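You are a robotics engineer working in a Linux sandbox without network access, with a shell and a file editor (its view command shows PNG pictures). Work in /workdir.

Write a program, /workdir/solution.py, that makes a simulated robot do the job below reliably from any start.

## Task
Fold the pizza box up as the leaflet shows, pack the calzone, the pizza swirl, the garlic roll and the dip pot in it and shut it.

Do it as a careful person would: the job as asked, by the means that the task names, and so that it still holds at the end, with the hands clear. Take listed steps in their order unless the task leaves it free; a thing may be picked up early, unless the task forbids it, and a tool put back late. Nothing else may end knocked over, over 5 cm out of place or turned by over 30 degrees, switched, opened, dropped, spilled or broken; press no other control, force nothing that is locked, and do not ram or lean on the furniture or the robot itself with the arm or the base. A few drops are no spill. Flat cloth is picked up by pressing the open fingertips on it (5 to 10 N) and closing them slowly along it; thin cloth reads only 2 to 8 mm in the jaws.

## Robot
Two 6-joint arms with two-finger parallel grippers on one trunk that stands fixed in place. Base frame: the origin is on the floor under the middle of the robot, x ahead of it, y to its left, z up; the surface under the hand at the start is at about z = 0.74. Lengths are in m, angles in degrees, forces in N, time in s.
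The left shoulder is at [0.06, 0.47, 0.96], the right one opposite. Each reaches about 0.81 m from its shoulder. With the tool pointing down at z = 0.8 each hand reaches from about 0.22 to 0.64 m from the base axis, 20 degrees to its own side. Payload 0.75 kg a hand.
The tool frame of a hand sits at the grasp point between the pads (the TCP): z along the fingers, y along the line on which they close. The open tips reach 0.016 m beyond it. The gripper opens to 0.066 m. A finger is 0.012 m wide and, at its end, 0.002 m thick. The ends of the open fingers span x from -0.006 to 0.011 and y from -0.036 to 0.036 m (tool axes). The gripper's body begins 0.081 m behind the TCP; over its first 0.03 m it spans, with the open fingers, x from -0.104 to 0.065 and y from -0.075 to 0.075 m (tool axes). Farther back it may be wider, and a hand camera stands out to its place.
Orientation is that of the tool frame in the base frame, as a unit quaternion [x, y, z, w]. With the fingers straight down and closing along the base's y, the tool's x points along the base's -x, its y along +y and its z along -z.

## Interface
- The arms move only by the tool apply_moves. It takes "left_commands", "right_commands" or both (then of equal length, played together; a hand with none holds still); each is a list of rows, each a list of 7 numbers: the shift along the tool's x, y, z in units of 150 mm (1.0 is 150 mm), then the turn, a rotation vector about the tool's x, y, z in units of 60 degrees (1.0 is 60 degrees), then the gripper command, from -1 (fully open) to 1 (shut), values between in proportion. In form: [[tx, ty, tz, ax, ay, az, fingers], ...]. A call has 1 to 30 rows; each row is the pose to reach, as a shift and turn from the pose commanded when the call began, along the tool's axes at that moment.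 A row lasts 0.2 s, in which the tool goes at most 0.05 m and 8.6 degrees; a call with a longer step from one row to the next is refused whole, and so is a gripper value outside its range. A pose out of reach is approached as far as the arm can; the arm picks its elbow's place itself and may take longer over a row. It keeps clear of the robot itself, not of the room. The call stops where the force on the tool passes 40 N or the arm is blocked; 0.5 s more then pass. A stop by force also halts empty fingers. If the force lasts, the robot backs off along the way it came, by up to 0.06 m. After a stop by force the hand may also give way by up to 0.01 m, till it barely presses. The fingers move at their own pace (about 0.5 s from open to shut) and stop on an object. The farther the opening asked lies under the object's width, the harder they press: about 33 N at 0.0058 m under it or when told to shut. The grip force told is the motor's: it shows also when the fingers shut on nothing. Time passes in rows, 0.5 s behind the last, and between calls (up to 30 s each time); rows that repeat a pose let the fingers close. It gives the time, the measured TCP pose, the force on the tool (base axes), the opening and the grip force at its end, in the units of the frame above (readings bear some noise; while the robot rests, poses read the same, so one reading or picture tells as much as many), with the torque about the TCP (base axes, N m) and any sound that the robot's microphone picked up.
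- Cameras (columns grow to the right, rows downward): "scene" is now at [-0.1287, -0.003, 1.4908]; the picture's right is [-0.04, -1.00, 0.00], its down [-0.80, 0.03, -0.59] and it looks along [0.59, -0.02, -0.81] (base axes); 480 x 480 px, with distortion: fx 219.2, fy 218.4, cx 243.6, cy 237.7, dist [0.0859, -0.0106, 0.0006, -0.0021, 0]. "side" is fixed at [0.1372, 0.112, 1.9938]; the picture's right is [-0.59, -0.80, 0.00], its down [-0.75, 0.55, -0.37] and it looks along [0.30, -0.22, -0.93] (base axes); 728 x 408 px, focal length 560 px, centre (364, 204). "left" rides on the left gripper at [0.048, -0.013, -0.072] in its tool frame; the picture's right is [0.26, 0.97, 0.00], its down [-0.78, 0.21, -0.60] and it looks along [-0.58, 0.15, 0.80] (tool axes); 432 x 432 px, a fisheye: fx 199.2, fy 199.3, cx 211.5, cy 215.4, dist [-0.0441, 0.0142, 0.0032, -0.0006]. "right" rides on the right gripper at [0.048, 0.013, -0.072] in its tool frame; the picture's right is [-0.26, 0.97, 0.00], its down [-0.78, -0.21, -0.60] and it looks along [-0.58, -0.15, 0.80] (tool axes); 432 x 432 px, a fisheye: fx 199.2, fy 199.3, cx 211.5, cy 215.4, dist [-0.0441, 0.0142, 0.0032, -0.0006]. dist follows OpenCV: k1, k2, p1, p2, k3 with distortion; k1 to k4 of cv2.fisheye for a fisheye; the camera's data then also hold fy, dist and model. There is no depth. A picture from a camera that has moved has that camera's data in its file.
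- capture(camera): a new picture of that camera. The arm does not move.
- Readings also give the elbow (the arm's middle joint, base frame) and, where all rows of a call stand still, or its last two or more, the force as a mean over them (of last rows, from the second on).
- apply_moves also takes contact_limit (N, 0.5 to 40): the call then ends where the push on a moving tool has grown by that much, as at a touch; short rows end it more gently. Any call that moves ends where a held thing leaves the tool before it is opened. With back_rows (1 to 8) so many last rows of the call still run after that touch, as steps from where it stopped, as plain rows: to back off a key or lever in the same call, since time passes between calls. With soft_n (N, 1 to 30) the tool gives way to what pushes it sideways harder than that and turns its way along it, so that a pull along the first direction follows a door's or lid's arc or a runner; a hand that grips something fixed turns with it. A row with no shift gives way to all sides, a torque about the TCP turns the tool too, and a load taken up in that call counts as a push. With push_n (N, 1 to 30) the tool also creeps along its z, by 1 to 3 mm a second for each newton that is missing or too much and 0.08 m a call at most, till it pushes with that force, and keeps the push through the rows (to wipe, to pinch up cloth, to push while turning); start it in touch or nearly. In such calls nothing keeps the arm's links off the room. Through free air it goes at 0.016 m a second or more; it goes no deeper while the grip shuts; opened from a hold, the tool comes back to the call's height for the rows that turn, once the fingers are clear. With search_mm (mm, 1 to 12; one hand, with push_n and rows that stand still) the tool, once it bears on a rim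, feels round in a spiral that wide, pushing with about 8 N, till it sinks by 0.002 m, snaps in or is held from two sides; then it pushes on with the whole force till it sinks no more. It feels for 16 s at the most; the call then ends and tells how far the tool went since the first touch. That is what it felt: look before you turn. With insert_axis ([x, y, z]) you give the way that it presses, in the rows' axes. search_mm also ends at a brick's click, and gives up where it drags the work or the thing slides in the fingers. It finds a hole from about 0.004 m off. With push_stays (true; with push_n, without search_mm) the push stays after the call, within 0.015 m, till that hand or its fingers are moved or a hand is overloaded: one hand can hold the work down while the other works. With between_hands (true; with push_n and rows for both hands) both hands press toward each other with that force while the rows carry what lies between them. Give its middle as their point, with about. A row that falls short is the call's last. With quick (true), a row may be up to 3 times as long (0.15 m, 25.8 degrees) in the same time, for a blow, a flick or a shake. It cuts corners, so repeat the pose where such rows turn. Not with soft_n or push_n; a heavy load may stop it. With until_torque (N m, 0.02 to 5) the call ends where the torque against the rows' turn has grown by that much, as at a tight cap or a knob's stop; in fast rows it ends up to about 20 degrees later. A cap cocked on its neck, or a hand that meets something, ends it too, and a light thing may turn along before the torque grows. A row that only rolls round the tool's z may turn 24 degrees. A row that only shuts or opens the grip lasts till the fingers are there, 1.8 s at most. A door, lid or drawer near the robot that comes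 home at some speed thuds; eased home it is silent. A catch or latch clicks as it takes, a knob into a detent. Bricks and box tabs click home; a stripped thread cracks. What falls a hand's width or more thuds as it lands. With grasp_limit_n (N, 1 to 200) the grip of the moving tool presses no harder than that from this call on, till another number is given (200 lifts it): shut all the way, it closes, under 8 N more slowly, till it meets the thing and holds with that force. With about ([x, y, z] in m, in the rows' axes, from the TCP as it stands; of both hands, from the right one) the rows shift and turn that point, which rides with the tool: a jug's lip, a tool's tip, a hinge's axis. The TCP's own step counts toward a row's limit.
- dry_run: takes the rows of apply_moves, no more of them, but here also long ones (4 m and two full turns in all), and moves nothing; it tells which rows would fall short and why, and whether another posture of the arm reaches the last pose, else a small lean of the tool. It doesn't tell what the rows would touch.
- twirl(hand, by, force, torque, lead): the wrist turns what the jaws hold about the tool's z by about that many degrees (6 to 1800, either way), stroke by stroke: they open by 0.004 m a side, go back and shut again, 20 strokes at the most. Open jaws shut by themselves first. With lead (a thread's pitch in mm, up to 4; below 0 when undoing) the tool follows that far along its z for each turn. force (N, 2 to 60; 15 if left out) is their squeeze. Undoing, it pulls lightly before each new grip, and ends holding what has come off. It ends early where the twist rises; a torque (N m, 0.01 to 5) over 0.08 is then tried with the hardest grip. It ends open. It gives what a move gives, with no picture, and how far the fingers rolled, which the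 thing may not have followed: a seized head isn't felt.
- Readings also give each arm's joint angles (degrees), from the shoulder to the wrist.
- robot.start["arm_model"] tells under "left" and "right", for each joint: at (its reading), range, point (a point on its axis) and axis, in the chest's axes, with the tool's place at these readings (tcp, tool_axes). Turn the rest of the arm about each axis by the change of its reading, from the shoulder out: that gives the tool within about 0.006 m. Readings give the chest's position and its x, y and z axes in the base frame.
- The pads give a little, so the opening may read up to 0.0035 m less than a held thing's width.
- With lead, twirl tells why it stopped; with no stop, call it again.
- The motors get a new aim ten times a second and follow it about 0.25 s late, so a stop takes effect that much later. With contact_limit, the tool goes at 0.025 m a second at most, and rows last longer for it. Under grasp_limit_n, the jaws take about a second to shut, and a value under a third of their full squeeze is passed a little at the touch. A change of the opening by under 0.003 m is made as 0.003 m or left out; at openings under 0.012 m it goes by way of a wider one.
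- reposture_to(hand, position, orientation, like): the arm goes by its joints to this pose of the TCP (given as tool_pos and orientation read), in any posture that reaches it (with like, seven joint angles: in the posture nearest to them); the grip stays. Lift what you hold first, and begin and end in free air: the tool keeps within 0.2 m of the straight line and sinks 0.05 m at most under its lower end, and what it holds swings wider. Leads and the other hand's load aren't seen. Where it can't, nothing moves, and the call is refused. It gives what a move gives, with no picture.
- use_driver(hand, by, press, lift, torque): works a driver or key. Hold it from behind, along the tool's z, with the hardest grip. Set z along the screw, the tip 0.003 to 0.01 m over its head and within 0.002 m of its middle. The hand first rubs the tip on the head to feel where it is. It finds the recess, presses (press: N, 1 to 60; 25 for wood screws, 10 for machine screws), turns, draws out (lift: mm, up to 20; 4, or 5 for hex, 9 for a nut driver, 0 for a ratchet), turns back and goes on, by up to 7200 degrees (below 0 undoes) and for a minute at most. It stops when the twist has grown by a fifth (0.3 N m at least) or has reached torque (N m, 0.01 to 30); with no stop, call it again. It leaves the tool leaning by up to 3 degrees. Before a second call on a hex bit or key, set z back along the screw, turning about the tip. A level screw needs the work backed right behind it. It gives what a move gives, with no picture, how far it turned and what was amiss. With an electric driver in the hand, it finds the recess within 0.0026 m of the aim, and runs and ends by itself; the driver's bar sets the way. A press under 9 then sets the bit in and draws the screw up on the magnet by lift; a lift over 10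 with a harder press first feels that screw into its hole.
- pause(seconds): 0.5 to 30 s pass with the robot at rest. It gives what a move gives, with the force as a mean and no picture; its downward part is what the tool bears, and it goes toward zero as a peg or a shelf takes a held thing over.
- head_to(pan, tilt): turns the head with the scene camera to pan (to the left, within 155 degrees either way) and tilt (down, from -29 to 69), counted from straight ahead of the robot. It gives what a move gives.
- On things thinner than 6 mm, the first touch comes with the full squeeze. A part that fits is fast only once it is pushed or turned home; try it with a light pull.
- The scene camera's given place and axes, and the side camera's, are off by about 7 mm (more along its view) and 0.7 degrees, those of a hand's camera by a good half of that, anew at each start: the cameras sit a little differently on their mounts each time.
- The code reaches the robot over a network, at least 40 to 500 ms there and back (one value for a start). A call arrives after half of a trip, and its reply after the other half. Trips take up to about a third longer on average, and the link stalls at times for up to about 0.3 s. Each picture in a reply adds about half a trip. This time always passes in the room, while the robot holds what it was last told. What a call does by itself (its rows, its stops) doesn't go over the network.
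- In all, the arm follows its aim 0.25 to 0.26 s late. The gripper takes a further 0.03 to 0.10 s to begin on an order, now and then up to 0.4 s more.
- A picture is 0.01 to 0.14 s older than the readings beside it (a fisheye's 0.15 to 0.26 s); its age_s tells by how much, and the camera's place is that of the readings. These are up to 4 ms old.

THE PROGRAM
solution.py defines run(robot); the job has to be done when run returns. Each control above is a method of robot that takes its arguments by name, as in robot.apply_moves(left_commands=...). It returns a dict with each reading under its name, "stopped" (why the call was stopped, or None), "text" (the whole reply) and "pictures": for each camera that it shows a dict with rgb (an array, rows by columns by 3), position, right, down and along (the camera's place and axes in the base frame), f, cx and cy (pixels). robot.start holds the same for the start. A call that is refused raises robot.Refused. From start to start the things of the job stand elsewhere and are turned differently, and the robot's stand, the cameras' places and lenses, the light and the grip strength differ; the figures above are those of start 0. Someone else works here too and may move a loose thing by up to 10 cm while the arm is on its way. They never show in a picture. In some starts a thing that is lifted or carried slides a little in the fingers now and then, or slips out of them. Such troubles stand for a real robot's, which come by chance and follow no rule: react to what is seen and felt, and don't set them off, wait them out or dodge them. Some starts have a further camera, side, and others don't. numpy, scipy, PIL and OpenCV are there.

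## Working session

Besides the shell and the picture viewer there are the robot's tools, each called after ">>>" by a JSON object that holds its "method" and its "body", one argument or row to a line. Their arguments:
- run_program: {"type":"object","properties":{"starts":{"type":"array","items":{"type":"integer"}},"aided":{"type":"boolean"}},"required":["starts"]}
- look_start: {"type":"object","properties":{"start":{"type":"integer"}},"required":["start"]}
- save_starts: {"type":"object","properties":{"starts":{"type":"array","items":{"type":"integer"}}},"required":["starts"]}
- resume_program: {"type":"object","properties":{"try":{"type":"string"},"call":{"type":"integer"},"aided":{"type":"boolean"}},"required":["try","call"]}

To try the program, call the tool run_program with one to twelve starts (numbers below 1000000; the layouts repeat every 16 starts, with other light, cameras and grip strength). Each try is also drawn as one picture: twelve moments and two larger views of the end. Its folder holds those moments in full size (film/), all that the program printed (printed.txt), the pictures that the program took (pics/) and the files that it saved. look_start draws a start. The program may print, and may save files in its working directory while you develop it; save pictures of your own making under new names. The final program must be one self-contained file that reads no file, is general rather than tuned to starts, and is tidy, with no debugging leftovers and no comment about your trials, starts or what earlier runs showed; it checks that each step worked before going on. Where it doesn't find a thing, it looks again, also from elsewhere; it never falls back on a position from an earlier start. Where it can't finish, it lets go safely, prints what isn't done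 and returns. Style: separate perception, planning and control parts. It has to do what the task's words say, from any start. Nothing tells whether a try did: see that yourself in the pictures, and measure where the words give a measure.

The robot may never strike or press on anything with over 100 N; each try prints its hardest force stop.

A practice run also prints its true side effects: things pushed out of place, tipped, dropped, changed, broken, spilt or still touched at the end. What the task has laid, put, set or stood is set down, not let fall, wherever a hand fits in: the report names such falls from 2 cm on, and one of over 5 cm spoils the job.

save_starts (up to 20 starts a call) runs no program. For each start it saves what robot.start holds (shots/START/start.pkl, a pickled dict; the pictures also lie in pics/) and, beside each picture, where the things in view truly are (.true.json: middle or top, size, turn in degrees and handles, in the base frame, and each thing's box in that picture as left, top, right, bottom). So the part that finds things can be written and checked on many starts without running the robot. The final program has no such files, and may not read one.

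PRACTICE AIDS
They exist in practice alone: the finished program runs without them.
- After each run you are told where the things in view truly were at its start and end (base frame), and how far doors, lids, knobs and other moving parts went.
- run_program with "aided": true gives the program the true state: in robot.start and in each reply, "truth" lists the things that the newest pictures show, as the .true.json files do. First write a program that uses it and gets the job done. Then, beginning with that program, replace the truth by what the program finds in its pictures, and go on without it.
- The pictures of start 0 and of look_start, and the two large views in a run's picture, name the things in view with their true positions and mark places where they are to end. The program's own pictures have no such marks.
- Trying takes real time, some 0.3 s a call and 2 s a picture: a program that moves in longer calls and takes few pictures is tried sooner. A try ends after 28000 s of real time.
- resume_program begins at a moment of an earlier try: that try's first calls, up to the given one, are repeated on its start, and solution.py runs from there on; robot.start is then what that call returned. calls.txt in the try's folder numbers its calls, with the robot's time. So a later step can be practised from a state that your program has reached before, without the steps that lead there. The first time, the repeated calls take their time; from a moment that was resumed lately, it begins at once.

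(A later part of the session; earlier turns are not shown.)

```bash
cd /workdir; cat src/job.py
```

```text
from control import *

# ---------------------------------------------------------------------------
# Control: moving about, looking, and shifting the box
# ---------------------------------------------------------------------------


class Workplace:
    """The two arms, what is known of the room and the box, and the moves that every step needs."""

    def __init__(self, robot):
        self.robot = robot
        self.arms = self.left, self.right = Arm(robot, "left"), Arm(robot, "right")
        self.box = self.room = self.planner = self.eye = None
        self.food = {}

    def parking(self, arm):
        return Aim.tip_at(np.array([330, 490 * np.sign(arm.shoulder[1]), TABLE + 280]), DOWN, OPEN)

    def scene(self):
        picture = self.robot.capture(camera="scene")["pictures"]["scene"]
        return View(picture, self.eye or stated_frame(picture))

    def discover(self):
        """Find the blank and the room with the scene camera."""
        for pan, tilt in ((-12, 54), (0, 48), (-25, 58)):
            self.robot.head_to(pan=pan, tilt=tilt)
            self.eye = None
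            view = self.scene()
            self.box = find_blank(view)
            count, share = support(self.box, [view])
            if count > 150 and share > 0.6:
                self.room = survey(view, self.box)
                self.planner = Planner(self.room, [arm.shoulder for arm in self.arms])
                return view
        raise Failure("the flat box is not in sight")

    def prepare(self):
        """Survey the table, and calibrate the arms and the cameras on the flat blank."""
        for arm in self.arms:
            self.park(arm)
        for _ in range(3):
            self.discover()
            shots = []
            for arm in self.arms:
                shots.append([])
                for aim in calibration_poses(arm, self.box, self.room):
                    self.travel(arm, aim)
                    arm.learn()
                    shots[-1].append(arm.shoot())
                self.park(arm)
            view = self.scene()
            if norm(find_blank(view).place - self.box.place) > 4:
                continue
            fits, blank, agreeing = calibrate(shots, self.box)
            if agreeing >= 0.7:
                for arm, fit in zip(self.arms, fits):
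                    arm.calibrate(*fit)
                view.frame = blank.frame @ self.box.frame.inverse() @ view.frame
                resect(view, blank, [10] * 3 + [0.7] * 3)
                self.box, self.eye = blank, view.frame
                self.room = self.planner.room = survey(view, blank)
                return
        raise Failure("the cameras' pictures of the blank do not agree")

    def travel(self, arm, aim):
        """Fly to an aim, by way of higher points where the direct way is not clear."""
        def raised(end, height):
            return end.shifted(Z * max(0, TABLE + height - end.frame.p[2])).opened(aim.width)

        needed, best = min(25, self.planner.headroom([arm.aim, aim], self.box).min() - 5), (-np.inf, None)
        routes = [[]] + [[raised(arm.aim, height), raised(aim, height)] for height in (140, 210, 290)]
        for route in routes + [[route[0], self.parking(arm).opened(aim.width), route[1]] for route in routes[1:]]:
            path, angles = [], [arm.wanted]
            for point in route + [aim]:
                leg = arm.flight(point, angles[-1])
                if leg is None:
                    break
                path, angles = path + leg[0], angles + leg[1]
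            else:
                best = max(best, (self.planner.headroom(path, self.box).min(), (path, angles[1:])), key=lambda way: way[0])
                if best[0] >= needed:
                    break
        if best[0] < min(needed, 0):
            raise Failure(f"the {arm.name} arm has no clear way to {np.round(aim.frame.p)}")
        arm.play(*best[1], 0)
        arm.realign()

    def park(self, arm):
        if self.planner is None:
            arm.fly(self.parking(arm))
        elif norm(arm.aim.frame.p - self.parking(arm).frame.p) > 30:
            self.travel(arm, self.parking(arm))

    def withdraw(self, arm):
        """Let go of whatever the hand holds or presses, and back out along the fingers."""
        arm.engaged = False
        if norm(arm.aim.frame.p - self.parking(arm).frame.p) < 30:
            return
        arm.restart(arm.aim.width, arm.commanded)
        with suppress(Failure):
            arm.move(arm.aim.opened(min(OPEN, arm.width + 16) if arm.width > 1 else 0), hold=3)
        for way in ([arm.aim.backed(30), arm.aim.backed(60).shifted(Z * 30)], [arm.aim.shifted(Z * 70)]):
            with suppress(Failure):
                return arm.move(*way)

    def clear(self):
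        """Both hands off the work and out of the scene camera's way."""
        for arm in self.arms:
            self.withdraw(arm)
        for arm in self.arms:
            with suppress(Failure):
                self.park(arm)

    def look(self, views):
        """Update the box from pictures; where it is not in them, find it from the head and fail."""
        found = track(self.box, views) or track(self.box, views, wide=True)
        if found is None:
            self.clear()
            self.box = track(replace(self.box, unsure={}), [self.scene()], wide=True) or self.box
            raise Failure("the box is not where it was")
        self.box = found

    def make_way(self, arm):
        for other in self.arms:
            if other is not arm and not other.engaged:
                self.park(other)

    def inspect(self, name):
        """See from above how far a crease is folded, if that is not known."""
        if name in self.box.unsure:
            self.make_way(self.right)
            views = []
            for aim in overviews(self.right, self.box, name):
                self.travel(self.right, aim)
                views.append(self.right.view())
            self.look(views)

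    def approach(self, arm, kind, name=None, work=None, hover=lambda plan: plan.hover()):
        """Get the box to a place that suits a manoeuvre and the hand over it; the manoeuvre, from a fresh look."""
        work = [(kind, name)] if work is None else work
        for enough in (12, 6, 0, -10, -15):
            self.station(work)
            self.make_way(arm)
            self.travel(arm, hover(self.planner.manoeuvre(kind, name, self.box)))
            arm.learn()
            before = self.box
            self.look([arm.view()])
            if norm((self.box.place - before.place) * [1, 1, 3]) < 45 and self.better_place(work, enough) is None:
                return self.planner.manoeuvre(kind, name, self.box)
        raise Failure("the box does not stay where it is needed")

    def handle(self, goal):
        """The raised side by which the box is best taken to a place, or None."""
        ends = np.array([self.box.place, goal.place])
        margins = {name: self.planner.margins(Straddle, name, self.box, ends).min(1).max()
                   for name in SIDES if self.box.angles[name] > 65}
        return max(margins, key=margins.get) if max(margins.values(), default=-np.inf) > -10 else None

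    def better_place(self, work, enough=12, held=False):
        """The box at a place that suits the work clearly better than its own, unless that leaves enough margin.

        Only a box that can be held by a side is turned.
        """
        margin = self.planner.rate(work, self.box, self.box.place[None])[0] if work else np.inf
        if margin < enough:
            goal, best = self.planner.best_place(work, self.box)
            if not held and self.handle(goal) is None:
                goal, best = self.planner.best_place(work, self.box, may_turn=False)
            if best > margin + (3 if held else 7) and norm((goal.place - self.box.place) * [1, 1, 3]) > 10:
                return goal
        return None

    def station(self, work):
        """Move the box if the work cannot well be done where it is."""
        goal = self.better_place(work)
        if goal is None:
            return
        self.unhold()
        side = self.handle(goal)
        if side:
            self.carry(self.approach(self.right, Straddle, side, work=[]), goal)
            self.right.move(self.right.aim.shifted(-Z * 3))
            self.unpinch()
        else:
            self.slide(self.approach(self.right, Slide, work=[]), goal)

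    def carry(self, grip, goal):
        """Take the box by a side and draw it to a place."""
        self.pinch(grip, 20, 0)
        self.right.reach(self.right.aim.shifted(Z * 3), type(grip)(goal, grip.option, grip.name).gripping(90, 20).shifted(Z * 3))
        self.box = goal

    def slide(self, plan, goal):
        """Drag the box to a place, going on by as much as the hand stays behind."""
        arm, press = self.right, -Z * 21
        arm.reach(plan.aim().shifted(Z * 8))
        arm.move(plan.aim(), plan.aim().pushing(press), step=3, hold=3)
        hold, place = arm.frame.inverse() @ plan.box.frame, goal.place
        for _ in range(3):
            arm.move(Slide(goal.at(place), 0).aim().pushing(press), step=8, swing=3, hold=2)
            self.box = self.box.at(Box(arm.frame @ hold).place)
            place = place + goal.place - self.box.place
        there = Slide(self.box, 0).aim()
        arm.move(there.pushing(press), there, there.shifted(Z * 5), there.shifted(Z * 100))

    def pinch(self, grip, depth, lean):
        """Take a raised flap between the right hand's fingers, bringing it in line with them."""
        arm, angle, radius = self.right, self.box.angles[grip.name], grip.length - depth

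        def around(angle, play):
            return grip.on_flap(angle, radius, lean, CARD + depth * sin(abs(90 + lean - angle)) + play, -1)

        wide = around(angle, 20)
        wide = wide.shifted(-10 * grip.outer * wide.frame.R[:, 1])
        arm.reach(wide.backed(depth + 15))
        arm.reach(wide, step=12)
        arm.move(*[around(a, 4) for a in np.linspace(angle, 90 + lean, 5)], around(90 + lean, 0).opened(0),
                 hold=4, grasp_limit_n=200)
        if arm.sensed("finger_force") < 15:
            arm.grip(14, 3)
            arm.grip(0, 5)
        self.check_pinch()
        arm.engaged = True

    def check_pinch(self):
        if not 0.8 < self.right.width < 7:
            raise Failure("the right hand does not hold the card")

    def unpinch(self):
        self.right.move(self.right.aim.opened(24), hold=4)
        self.right.move(self.right.aim.backed(60))
        self.right.engaged = False

    def hold(self, aim, press):
        """Keep the box in place with the left hand's shut fingers."""
        self.travel(self.left, aim.shifted(Z * 80))
        self.left.reach(aim.shifted(Z * 8))
        self.left.move(aim, aim.pushing(-Z * press), step=3, hold=2)
        self.left.engaged = True

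    def unhold(self):
        if self.left.engaged:
            self.left.move(self.left.aim.shifted(Z * 3), self.left.aim.shifted(Z * 80))
            self.left.engaged = False


# ---------------------------------------------------------------------------
# Control: the steps of the job
# ---------------------------------------------------------------------------

FRONT = {"front wall": (0, 99), "curl": (0, 96)}
LID = {"back wall": (0, 96), "lid": (0, 96), "flap": (20, 120)}


class Job(Workplace):
    """Each step looks at what is there, does what is still missing and looks again."""

    PARAM = 19, 32, 7

    def span_flat(self, plan):
        """Span a flat flap as widely and as deeply as can be; the manoeuvre for the box where that leaves it, and the press.

        The outer fingertip is drawn up against the edge, and the flap is nudged up as far as its crease's friction keeps it.
        """
        arm = self.right
        arm.reach(plan.trailing(6, 14))
        arm.reach(plan.trailing(6, 5), step=10)
        arm.move(plan.trailing(6, 0), plan.trailing(6, -1, -Z * 4), step=3, hold=2)
        arm.move(plan.trailing(-5, -1, -Z * 4 - plan.crease.R[:, 0] * 2), step=3, hold=2)
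        shift = plan.crease.R[:, 0] * min(0, plan.crease.inverse()(arm.tip(plan.outer))[0] - plan.length)
        self.box = self.box.at(self.box.place + shift)
        plan, inside = Lever(self.box, 0, plan.name), OPEN - plan.length
        arm.move(plan.standing(inside, plan.LEVEL, OPEN, -1, -Z * 8, 0.6), plan.standing(inside, plan.LEVEL, OPEN, -1, -Z * 22, 0.2), swing=1.5, hold=3)
        force = -Z * 22 * np.clip(27 / max(arm.force[2], 1), 0.9, 1.6)
        arm.move(replace(plan.standing(inside, plan.LEVEL, OPEN, -1, force, 0.3), width=plan.length - 8), hold=5, grasp_limit_n=8)
        arm.move(replace(plan.standing(inside, plan.LEVEL + 2, arm.width, -1, force), width=plan.length - 8), swing=1)
        arm.move(replace(arm.aim, width=OPEN), hold=3)
        for _ in range(2):
            arm.move(plan.standing(inside, plan.LEVEL, OPEN, -1, force, self.PARAM[3]), hold=2)
            force += Z * np.clip(max(arm.contact_force()[2] - 26, norm(arm.force) - 32), -8, 4)
        arm.move(replace(arm.aim, width=plan.length - 8), hold=5, grasp_limit_n=8)
        return plan, force

    def span_raised(self, plan, angle):
        """Span a flap that stands off the table; the manoeuvre and the press."""
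        arm, reach = self.right, plan.reach(angle)
        inside = min(20, OPEN - 3.5 - reach)
        width = min(reach + inside + 5, OPEN)
        arm.reach(plan.standing(inside, -1.5, width, 12 + plan.length * sin(angle)))
        arm.reach(plan.standing(inside, -1.5, width, 6), step=10)
        arm.move(plan.standing(inside, -1.5, width), plan.standing(inside, -1.5, width, -1, -Z * 22), step=3, hold=3)
        force = -Z * 22 * np.clip(26 / max(arm.force[2], 1), 0.9, 1.6)
        arm.move(replace(plan.standing(inside, -1.5, width, -1, force), width=reach - 8 if angle < 24 else 14), hold=5, grasp_limit_n=9)
        return plan, force

    def lever(self, plan):
        """With the inner fingertip as the pivot, draw the flap's edge up on the outer one.

        A flat flap needs a firm grip and an untwisted push; the grip eases off as the hand leans, so that the pivot does not slide.
        """
        arm, angle = self.right, self.box.angles[plan.name]
        self.box, flat = self.box.loosened({plan.name: (0, min(angle + 54, 100))}), angle < 12
        grip, press, push = self.PARAM[:3] if flat else (9, 20, 4)
        plan, force = self.span_flat(plan) if flat else self.span_raised(plan, angle)
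        inside, width, floor = -plan.crease.inverse()(arm.tip(-plan.outer))[0], arm.width, arm.aim.width
        push, twist = plan.crease.R[:, 0] * push, 0.0
        force -= push / 2
        with suppress(Failure):
            for lean in plan.FINE_LEANS if flat else plan.LEANS:
                arm.move(replace(plan.standing(inside, lean, width, -1, force).twisting(twist), width=floor), swing=2, hold=0,
                         grasp_limit_n=min(grip, float(np.interp(lean, [-1, 2, 5, 13, 18, 24, 30], [11, 16, grip, grip, 14, 8, 7]))))
< truncated lines 313-374 >
...10)
            angle = self.box.angles[name]
            self.box = self.box.loosened({name: (-60, 15) if angle < 0 else (angle - 45, min(angle + 30, 111))})
            plan = self.approach(arm, Ear, name, [], lambda plan: self.ear_hover(plan, self.ear_roll(plan)))
            start, roll = self.box.angles[name], self.ear_roll(plan)
            if start >= enough:
                return
            twist, flip = roll % 180, roll - roll % 180
            self.travel(arm, self.ear_hover(plan, roll))
            self.box = self.box.loosened({name: (-60, 111)})
            arm.reach(plan.aim(start, 24, roll).shifted(Z * 24))
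            arm.reach(plan.aim(start, 24, roll), step=12)
            arm.move(*[plan.aim(start + twist * s, 24 - 16 * s, roll - twist * s) for s in (0.25, 0.5, 0.75, 1)],
                     plan.aim(start + twist, 0, flip), hold=4, grasp_limit_n=200)
            self.check_pinch()
            arm.move(*[plan.aim(a, 0, flip, 2) for a in np.linspace(start + twist, plan.goal, 28)[1:]], swing=8)
            arm.wait(4)
            self.check_pinch()
            arm.move(*[plan.aim(a, 0, flip) for a in np.linspace(plan.goal, 84, 12)[1:]], swing=8)
            self.box = self.box.folded(**{name: 84})
            self.unpinch()
        raise Failure(f"the {name} does not stay turned in")

    def ear_hover(self, plan, roll):
        return plan.aim(self.box.angles[plan.name], 24, roll).shifted(Z * 85)

    def ear_roll(self, plan):
        """The way round, and the twist at the start, with which the wrist can follow an ear all the way."""
        arm, start = self.right, self.box.angles[plan.name]
        for roll in (0, 180, 15, 195, 30, 210):
            q = arm.posture(plan.aim(start, 0, roll).frame)
            way = [plan.aim(a, 0, roll - roll % 180) for a in np.arange(start + roll % 180, plan.goal + 5, 10)]
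            if q is not None and abs(q[5]) < 172 and arm.solve(way, q):
                return roll
        raise Failure(f"the wrist cannot follow the {plan.name}")

    def front_closed(self):
        return self.box.angles["front wall"] > 80 and self.box.angle("curl") > 80

    def scoop(self, plan, held):
        """Crease the front wall, so that it stays off the table."""
        left, right = self.arms
        right.move(held.shifted(Z * plan.LIFT), step=12)
        self.check_pinch()
        before, under, onward = plan.way()
        left.reach(before.shifted(Z * 70), before, step=20)
        left.move(under, step=10)
        right.move(held, held.pushing(-Z * 8), step=10, hold=2)
        left.move(onward, step=8)
        self.push_front(plan, 50, 42)
        left.wait(6)
        left.move(plan.behind(65), plan.behind(40), plan.behind(40).backed(80), step=15)

    def push_front(self, plan, start, tilt):
        for wall in np.linspace(start, 90, 4):
            self.left.move(plan.behind(wall, tilt), step=6)
            self.left.settle(1, 2.5)

    def roll_over(self, plan):
        """Roll the inner wall over the ears and squeeze it up to the front wall."""
        arm, angles = self.left, self.box.angles
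        keys, wall, curl = plan.KEYS, angles["front wall"], angles["wall top"] + angles["inner wall"]
        if curl > 55:
            self.travel(arm, plan.behind(wall - 10, 48).backed(70))
            arm.reach(plan.behind(wall - 10, 48).backed(20))
            self.push_front(plan, wall - 10, 48)
            keys = [key for key in keys if key[1] >= np.clip(curl - 15, 70, 140)]
        else:
            arm.reach(plan.entry().shifted(Z * 70), plan.entry())
        for key in keys:
            arm.move(plan.aim(*key), step=6, swing=3, grasp_limit_n=200)
            arm.settle(1, 2.5)
        self.squeeze(arm, Seat(self.box, 0))

    def squeeze(self, arm, plan):
        """Close the inner wall up, then draw it down and ease the grip, so that the tabs sink into their slots."""
        self.box = self.box.loosened(FRONT)
        arm.move(plan.around(35), step=5)
        arm.settle(3, 2.5)
        shut = plan.around(9).opened(0)
        arm.move(plan.around(22), shut.pushing(-Z * 4), step=3, hold=8, grasp_limit_n=200)
        for _ in range(4):
            if arm.width > 9.5:
                arm.wait(5)
        arm.move(shut.shifted(-Z * 2).pushing(-Z * 16), hold=15)
        arm.move(shut.shifted(-Z * 2).pushing(-Z * 8), hold=20, grasp_limit_n=8)
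        if arm.width < 13:
            self.box = self.box.folded(front_wall=90, wall_top=78, inner_wall=101, **{ear: 90 for ear in EARS[2:]})
        arm.move(shut.opened(30 if self.front_closed() else OPEN), hold=4, grasp_limit_n=200)
        arm.move(arm.aim.shifted(Z * 100))

    def seat_tabs(self, plan):
        """Press on the rolled wall, harder and harder, until both tabs have clicked; failing that, squeeze it again."""
        arm, seat = self.right, plan.on_top()
        self.travel(arm, seat.shifted(Z * 60))
        arm.reach(seat.shifted(Z * 7))
        for press in (10, 16, 22, 28):
            if not self.tabs_home() and norm(arm.force) < 26 and arm.tip()[2] > TABLE + 42:
                arm.move(seat.pushing(-Z * press), step=4, hold=4)
        arm.move(seat, seat.shifted(Z * 60), step=15)
        if not self.tabs_home():
            self.travel(arm, plan.around(35, 100).shifted(self.box.frame.R[:, 1] * 8))
            arm.reach(plan.around(35, 60).shifted(self.box.frame.R[:, 1] * 8))
            arm.move(plan.around(35, 30).shifted(self.box.frame.R[:, 1] * 8), step=10)
            self.squeeze(arm, plan)

    def tabs_home(self):
        return self.left.clicks + self.right.clicks >= 2

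    def fold_front(self):
        """Raise the front wall, roll the inner wall over the ears and press its tabs home."""
        left, right = self.arms
        self.unhold()
        for _ in range(9):
            if self.tabs_home():
                self.box = self.box.folded(front_wall=90, wall_top=82, inner_wall=97)
                return
            self.inspect("front wall")
            if self.front_closed():
                self.seat_tabs(self.approach(right, Seat))
                continue
            grip = self.approach(right, Handle, "near side")
            kind = Scoop if self.box.angles["front wall"] < 33 else RollOver
            self.carry(grip, self.better_place([(kind, None)], Planner.AMPLE, held=True) or self.box)
            held = Handle(self.box).held()
            right.move(held, held.pushing(-Z * 8), hold=2)
            self.check_pinch()
            plan = self.approach(left, kind, work=[])
            self.box = self.box.loosened(FRONT)
            if kind is Scoop:
                self.scoop(plan, held)
            else:
                self.roll_over(plan)
            self.unpinch()
        raise Failure("the front wall's tabs do not click home")

    def lift_lid(self):
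        """Crease the back wall, the lid and the flap, and leave the lid standing open."""
        arm, work = self.right, [(LidLift, None)]
        self.prise("flap")
        plan = self.approach(self.left, LidLift, work=work, hover=lambda plan: plan.hold().shifted(Z * 120))
        self.hold(plan.hold(), 12)
        self.approach(arm, Straddle, "flap", [])
        plan = LidLift(self.box, 0)
        self.pinch(Straddle(self.box, 0, "flap"), plan.DEPTH, -15)
        self.box = self.box.loosened(LID)
        for before, key in zip(plan.KEYS, plan.KEYS[1:]):
            arm.move(*[plan.aim(*step) for step in np.linspace(before, key, 9)[1:]])
            self.check_pinch()
            if key in plan.DWELL:
                arm.wait(10)
        self.box = self.box.folded(back_wall=42, lid=14, flap=74, **{ear: 90 for ear in EARS[:2]})
        self.box = self.box.loosened({"back wall": (21, 66), "lid": (3, 39), "flap": (56, 98)})
        self.unpinch()
        self.unhold()
        self.park(arm)

    def see_food(self, view, middle, reach):
        """Update where the food lies; the pieces that the view shows."""
        seen = find_foods(view, self.room, middle, reach, self.food)
        self.food |= seen
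        return seen

    def seek(self, food):
        """Look for a piece of food from above the board, the box and the table round them."""
        board, box = self.room.board_frame, self.box.frame
        for point in (board([-60, 0, 0]), board([70, 0, 0]), (board.p + box.p) / 2, box([0, 40, 0]),
                      board([-150, 0, 0]), board([170, 0, 0]), board([0, 90, 0]), board([100, -130, 0])):
            self.travel(self.left, lookout(self.left, point))
            if food in self.see_food(self.left.view(), point, 190):
                return
        raise Failure(f"the {food} is not in sight")

    def in_box(self, food):
        return np.abs(self.box.frame.inverse()(self.food[food].p)[:2]).max() < 80

    def go_over(self, food):
        """Bring the left hand over a piece of food that is seen to stay where it is; the way to take it."""
        for _ in range(6):
            if food not in self.food:
                self.seek(food)
            before = self.food[food]
            self.travel(self.left, self.planner.picking(food, self.food, self.box).hover())
            self.left.learn()
            if food not in self.see_food(self.left.view(), before.p, 130):
                self.seek(food)
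            if norm(self.food[food].p - before.p) < 15:
                plan = self.planner.picking(food, self.food, self.box)
                self.travel(self.left, plan.hover())
                return plan
        raise Failure(f"the {food} does not stay where it is seen")

    def carry_food(self, plan, goal):
        """Take a piece of food to a goal, or else put it back; whether it was in the fingers all the way."""
        arm = self.left
        arm.reach(plan.aim().backed(35))
        arm.reach(plan.aim(), step=12)
        arm.grip(0, 9, grasp_limit_n=4)
        if not self.loaded():
            return self.release()
        try:
            arm.move(plan.aim().shifted(Z * (TABLE + 67 - plan.place.p[2])).opened(0), step=15)
            return self.set_down(goal)
        except Failure:
            self.set_down(plan.aim())
            raise

    def loaded(self):
        return self.left.width > 25

    def set_down(self, goal):
        arm = self.left
        if self.loaded():
            self.travel(arm, goal.shifted(Z * 63).opened(0))
        if self.loaded():
            arm.reach(goal.shifted(Z * 11).opened(0), step=15)
            arm.reach(goal.opened(0), step=6)
        return self.release()

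    def release(self):
        """Open the left hand a little and raise it; whether it held anything."""
        arm, held = self.left, self.loaded()
        arm.grip(min(arm.width + 11, OPEN) if held else 50)
        arm.move(arm.aim.shifted(Z * 25), arm.aim.shifted(Z * 80), step=15)
        return held

    def pack(self, food):
        """Bring a piece of food to its slot; one that lies off its slot in the box is moved if the fingers fit round it."""
        for attempt in range(6):
            slots = self.approach(self.left, Packing, work=[(Packing, None), (Closing, None)])
            self.see_food(self.left.view(), self.box.frame.p, 110)
            if food not in self.food:
                self.seek(food)
            if self.in_box(food) and (attempt > 3 or norm(self.food[food].p - slots.slot(food).p) < 22
                                      or self.planner.picking(food, self.food, self.box).margin < 0):
                return
            plan = self.go_over(food)
            del self.food[food]
            if self.carry_food(plan, slots.aim(food, plan.hold)):
                self.food[food] = slots.slot(food)
        raise Failure(f"the {food} does not get into the box")

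    def shut(self):
        left, right = self.arms
        plan = self.approach(left, Closing)
        wall, lid = self.box.angles["back wall"], self.box.angles["lid"]
        forward = self.box.frame.R[:, 1]
        self.hold(plan.hold(), 12)
        way = [plan.on_lid(angle, lid) for angle in np.linspace(wall, 90, 9)]
        self.travel(right, way[0].shifted(-forward * 70 + Z * 40))
        right.reach(way[0].shifted(-forward * 40))
        right.move(*way, *[plan.on_lid(90, angle) for angle in np.linspace(lid, 45, 5)[1:]])
        left.move(left.aim.shifted(Z * 4), left.aim.shifted(forward * 60 + Z * 60))
        left.engaged = False
        right.move(*[plan.on_lid(90, angle) for angle in (52, 60, 68)])
        right.rest()
        self.box = self.box.folded(back_wall=90, lid=67).loosened({"lid": (55, 79), "flap": (53, 98)})
        left.reach(plan.corner(69, 74, 8, 62).shifted(forward * 40 + Z * 70))
        self.look([left.view()])
        plan = Closing(self.box, 0)
        corner = plan.corner(self.box.angles["lid"] + 2, 74, 8, 62)
        left.reach(corner.shifted(forward * 3 + Z * 15))
        left.reach(corner, step=6)
        left.rest()
        right.move(right.aim.shifted(Z * 10 - forward * 10), plan.backstop(30, 40), plan.backstop(20))
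        right.reach(plan.backstop(1), step=10)
        right.rest()
        for key in plan.TUCK:
            left.reach(plan.corner(*key), step=4, swing=3, hold=2)
        left.move(plan.corner(83, 90, 10, 45), plan.corner(84, 90, 8, 62), step=4, swing=3, hold=2)
        left.reach(plan.corner(90, 90, 8, 62), step=6, swing=3, hold=3)
        right.move(plan.backstop(25), plan.backstop(25, 100))
        left.move(left.aim.shifted(Z * 100))
        self.box = self.box.folded(lid=90, flap=88).loosened({"lid": (50, 98)})
        self.look([left.view()])
        if self.box.angles["lid"] < 85:
            raise Failure("the lid does not stay shut")

    def steps(self):
        yield "survey the table", self.prepare
        for name in SIDES:
            yield f"fold up the {name}", partial(self.fold_up, name)
        for name in EARS:
            yield f"turn in the {name}", partial(self.turn_ear, name)
        yield "lock the front wall", self.fold_front
        for name in ("far wing", "near wing"):
            yield f"fold the {name}", partial(self.fold_up, name)
        yield "raise the lid", self.lift_lid
        for food in Packing.SLOTS:
            yield f"pack the {food}", partial(self.pack, food)
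        yield "shut the lid", self.shut

    def attempt(self, step, tries=4):
        """Do a step, clearing the hands and starting it again where it fails; the last trouble, or None."""
        for _ in range(tries):
            try:
                return step()
            except (Failure, self.robot.Refused) as error:
                trouble = error
            self.clear()
        return trouble


def run(robot):
    job = Job(robot)
    steps = list(job.steps())
    for number, (_, step) in enumerate(steps):
        trouble = job.attempt(step)
        if trouble:
            print(f"Stopped because {trouble}. Not done: {', '.join(label for label, _ in steps[number:])}.")
            return
    job.clear()
    print("The box is folded, packed and shut.")
```

```bash
cd /workdir; sed -n 300,380p src/job.py
```

```text
        A flat flap needs a firm grip and an untwisted push; the grip eases off as the hand leans, so that the pivot does not slide.
        """
        arm, angle = self.right, self.box.angles[plan.name]
        self.box, flat = self.box.loosened({plan.name: (0, min(angle + 54, 100))}), angle < 12
        grip, press, push = self.PARAM[:3] if flat else (9, 20, 4)
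        plan, force = self.span_flat(plan) if flat else self.span_raised(plan, angle)
        inside, width, floor = -plan.crease.inverse()(arm.tip(-plan.outer))[0], arm.width, arm.aim.width
        push, twist = plan.crease.R[:, 0] * push, 0.0
        force -= push / 2
        with suppress(Failure):
            for lean in plan.FINE_LEANS if flat else plan.LEANS:
                arm.move(replace(plan.standing(inside, lean, width, -1, force).twisting(twist), width=floor), swing=2, hold=0,
                         grasp_limit_n=min(grip, float(np.interp(lean, [-1, 2, 5, 13, 18, 24, 30], [11, 16, grip, grip, 14, 8, 7]))))
                excess = arm.contact_force() - push - Z * np.interp(lean, [11, 30], [press, 16])
                force += np.clip([0.6 * excess[0], 0.6 * excess[1], max(excess[2], norm(arm.force) - 33)], -8, 8)
                twist += 0.7 * (arm.sensed("torque") @ arm.frame.R[:, 2])
                inside, width = inside - (width - arm.width) / 2, arm.width
                if width < floor + 1 or arm.sensed("finger_force") < 2 or abs(arm.wanted[4]) < 17:
                    break
            else:
                arm.wait(3)
        inside, width = inside + 4, min(OPEN, max(width + 12, 40))
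        with suppress(Failure):
            arm.move(plan.standing(inside - 4, lean, arm.width, 0.5), plan.standing(inside, lean, width, 2), hold=2)
        way = [plan.standing(inside, lean, width, 10), plan.standing(inside, lean / 2, width, 22 + plan.length)]
        arm.move(*way if arm.solve(way) else [arm.aim.backed(30 + plan.length)], hold=0)

    def overfold(self, name, seconds):
        arm = self.right
        self.approach(arm, Straddle, name, [])
        goal = self.better_place([(Overfold, name)], Planner.AMPLE, held=True) or self.box
        plan = self.planner.manoeuvre(Overfold, name, goal)
        grip = Overfold(self.box, plan.option, name)
        self.travel(arm, grip.hover())
        end = name.split()[0]
        nearby = {f"{end} front ear": (-60, 15), f"{end} back ear": (-60, 15), f"{end} wing": (0, 21)}
        self.box = self.box.loosened({name: (1, 106)} | (nearby if name.endswith("side") else {}))
        self.pinch(grip, plan.DEPTH, -8)
        arm.move(plan.gripping(85, plan.DEPTH))
        self.box = self.box.at(goal.place)
        self.check_pinch()
        arm.move(*plan.way())
        arm.wait(seconds)
        arm.move(*plan.way()[::-1])
        self.box = self.box.folded(**{name: 88}).loosened({name: (61, 106)})
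        self.unpinch()

    def prise(self, name):
        """Lever a flap up until the fingers can take it."""
        for enough in [52] * 7 + [44] * 4:
            self.inspect(name)
            if self.box.angles[name] >= enough:
                return
            self.lever(self.approach(self.right, Lever, name))
        raise Failure(f"the {name} does not come up")

    def fold_up(self, name):
        """Fold a side or a wing so that it stays upright."""
        for enough in (84, 84, 80, 76):
            self.prise(name)
            if self.box.angles[name] >= enough:
                return
            self.overfold(name, 30 if name.endswith("side") else 20)
        raise Failure(f"the {name} does not stay upright")

    def turn_ear(self, name):
        arm = self.right
        self.inspect(name)
        for enough in (76, 76, 70, 65):
            work = [(Ear, other) for other in (EARS[:3] if name in EARS[:3] else [name])]
            self.station(work)
            anchor = Ear(self.box, 0, name).hold()
            if not self.left.engaged or norm(anchor.frame.p - self.left.aim.frame.p) > 25:
                self.unhold()
                self.hold(self.approach(self.left, Ear, name, work=work, hover=lambda plan: plan.hold().shifted(Z * 90)).hold(), 10)
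            angle = self.box.angles[name]
            self.box = self.box.loosened({name: (-60, 15) if angle < 0 else (angle - 45, min(angle + 30, 111))})
            plan = self.approach(arm, Ear, name, [], lambda plan: self.ear_hover(plan, self.ear_roll(plan)))
            start, roll = self.box.angles[name], self.ear_roll(plan)
            if start >= enough:
                return
```

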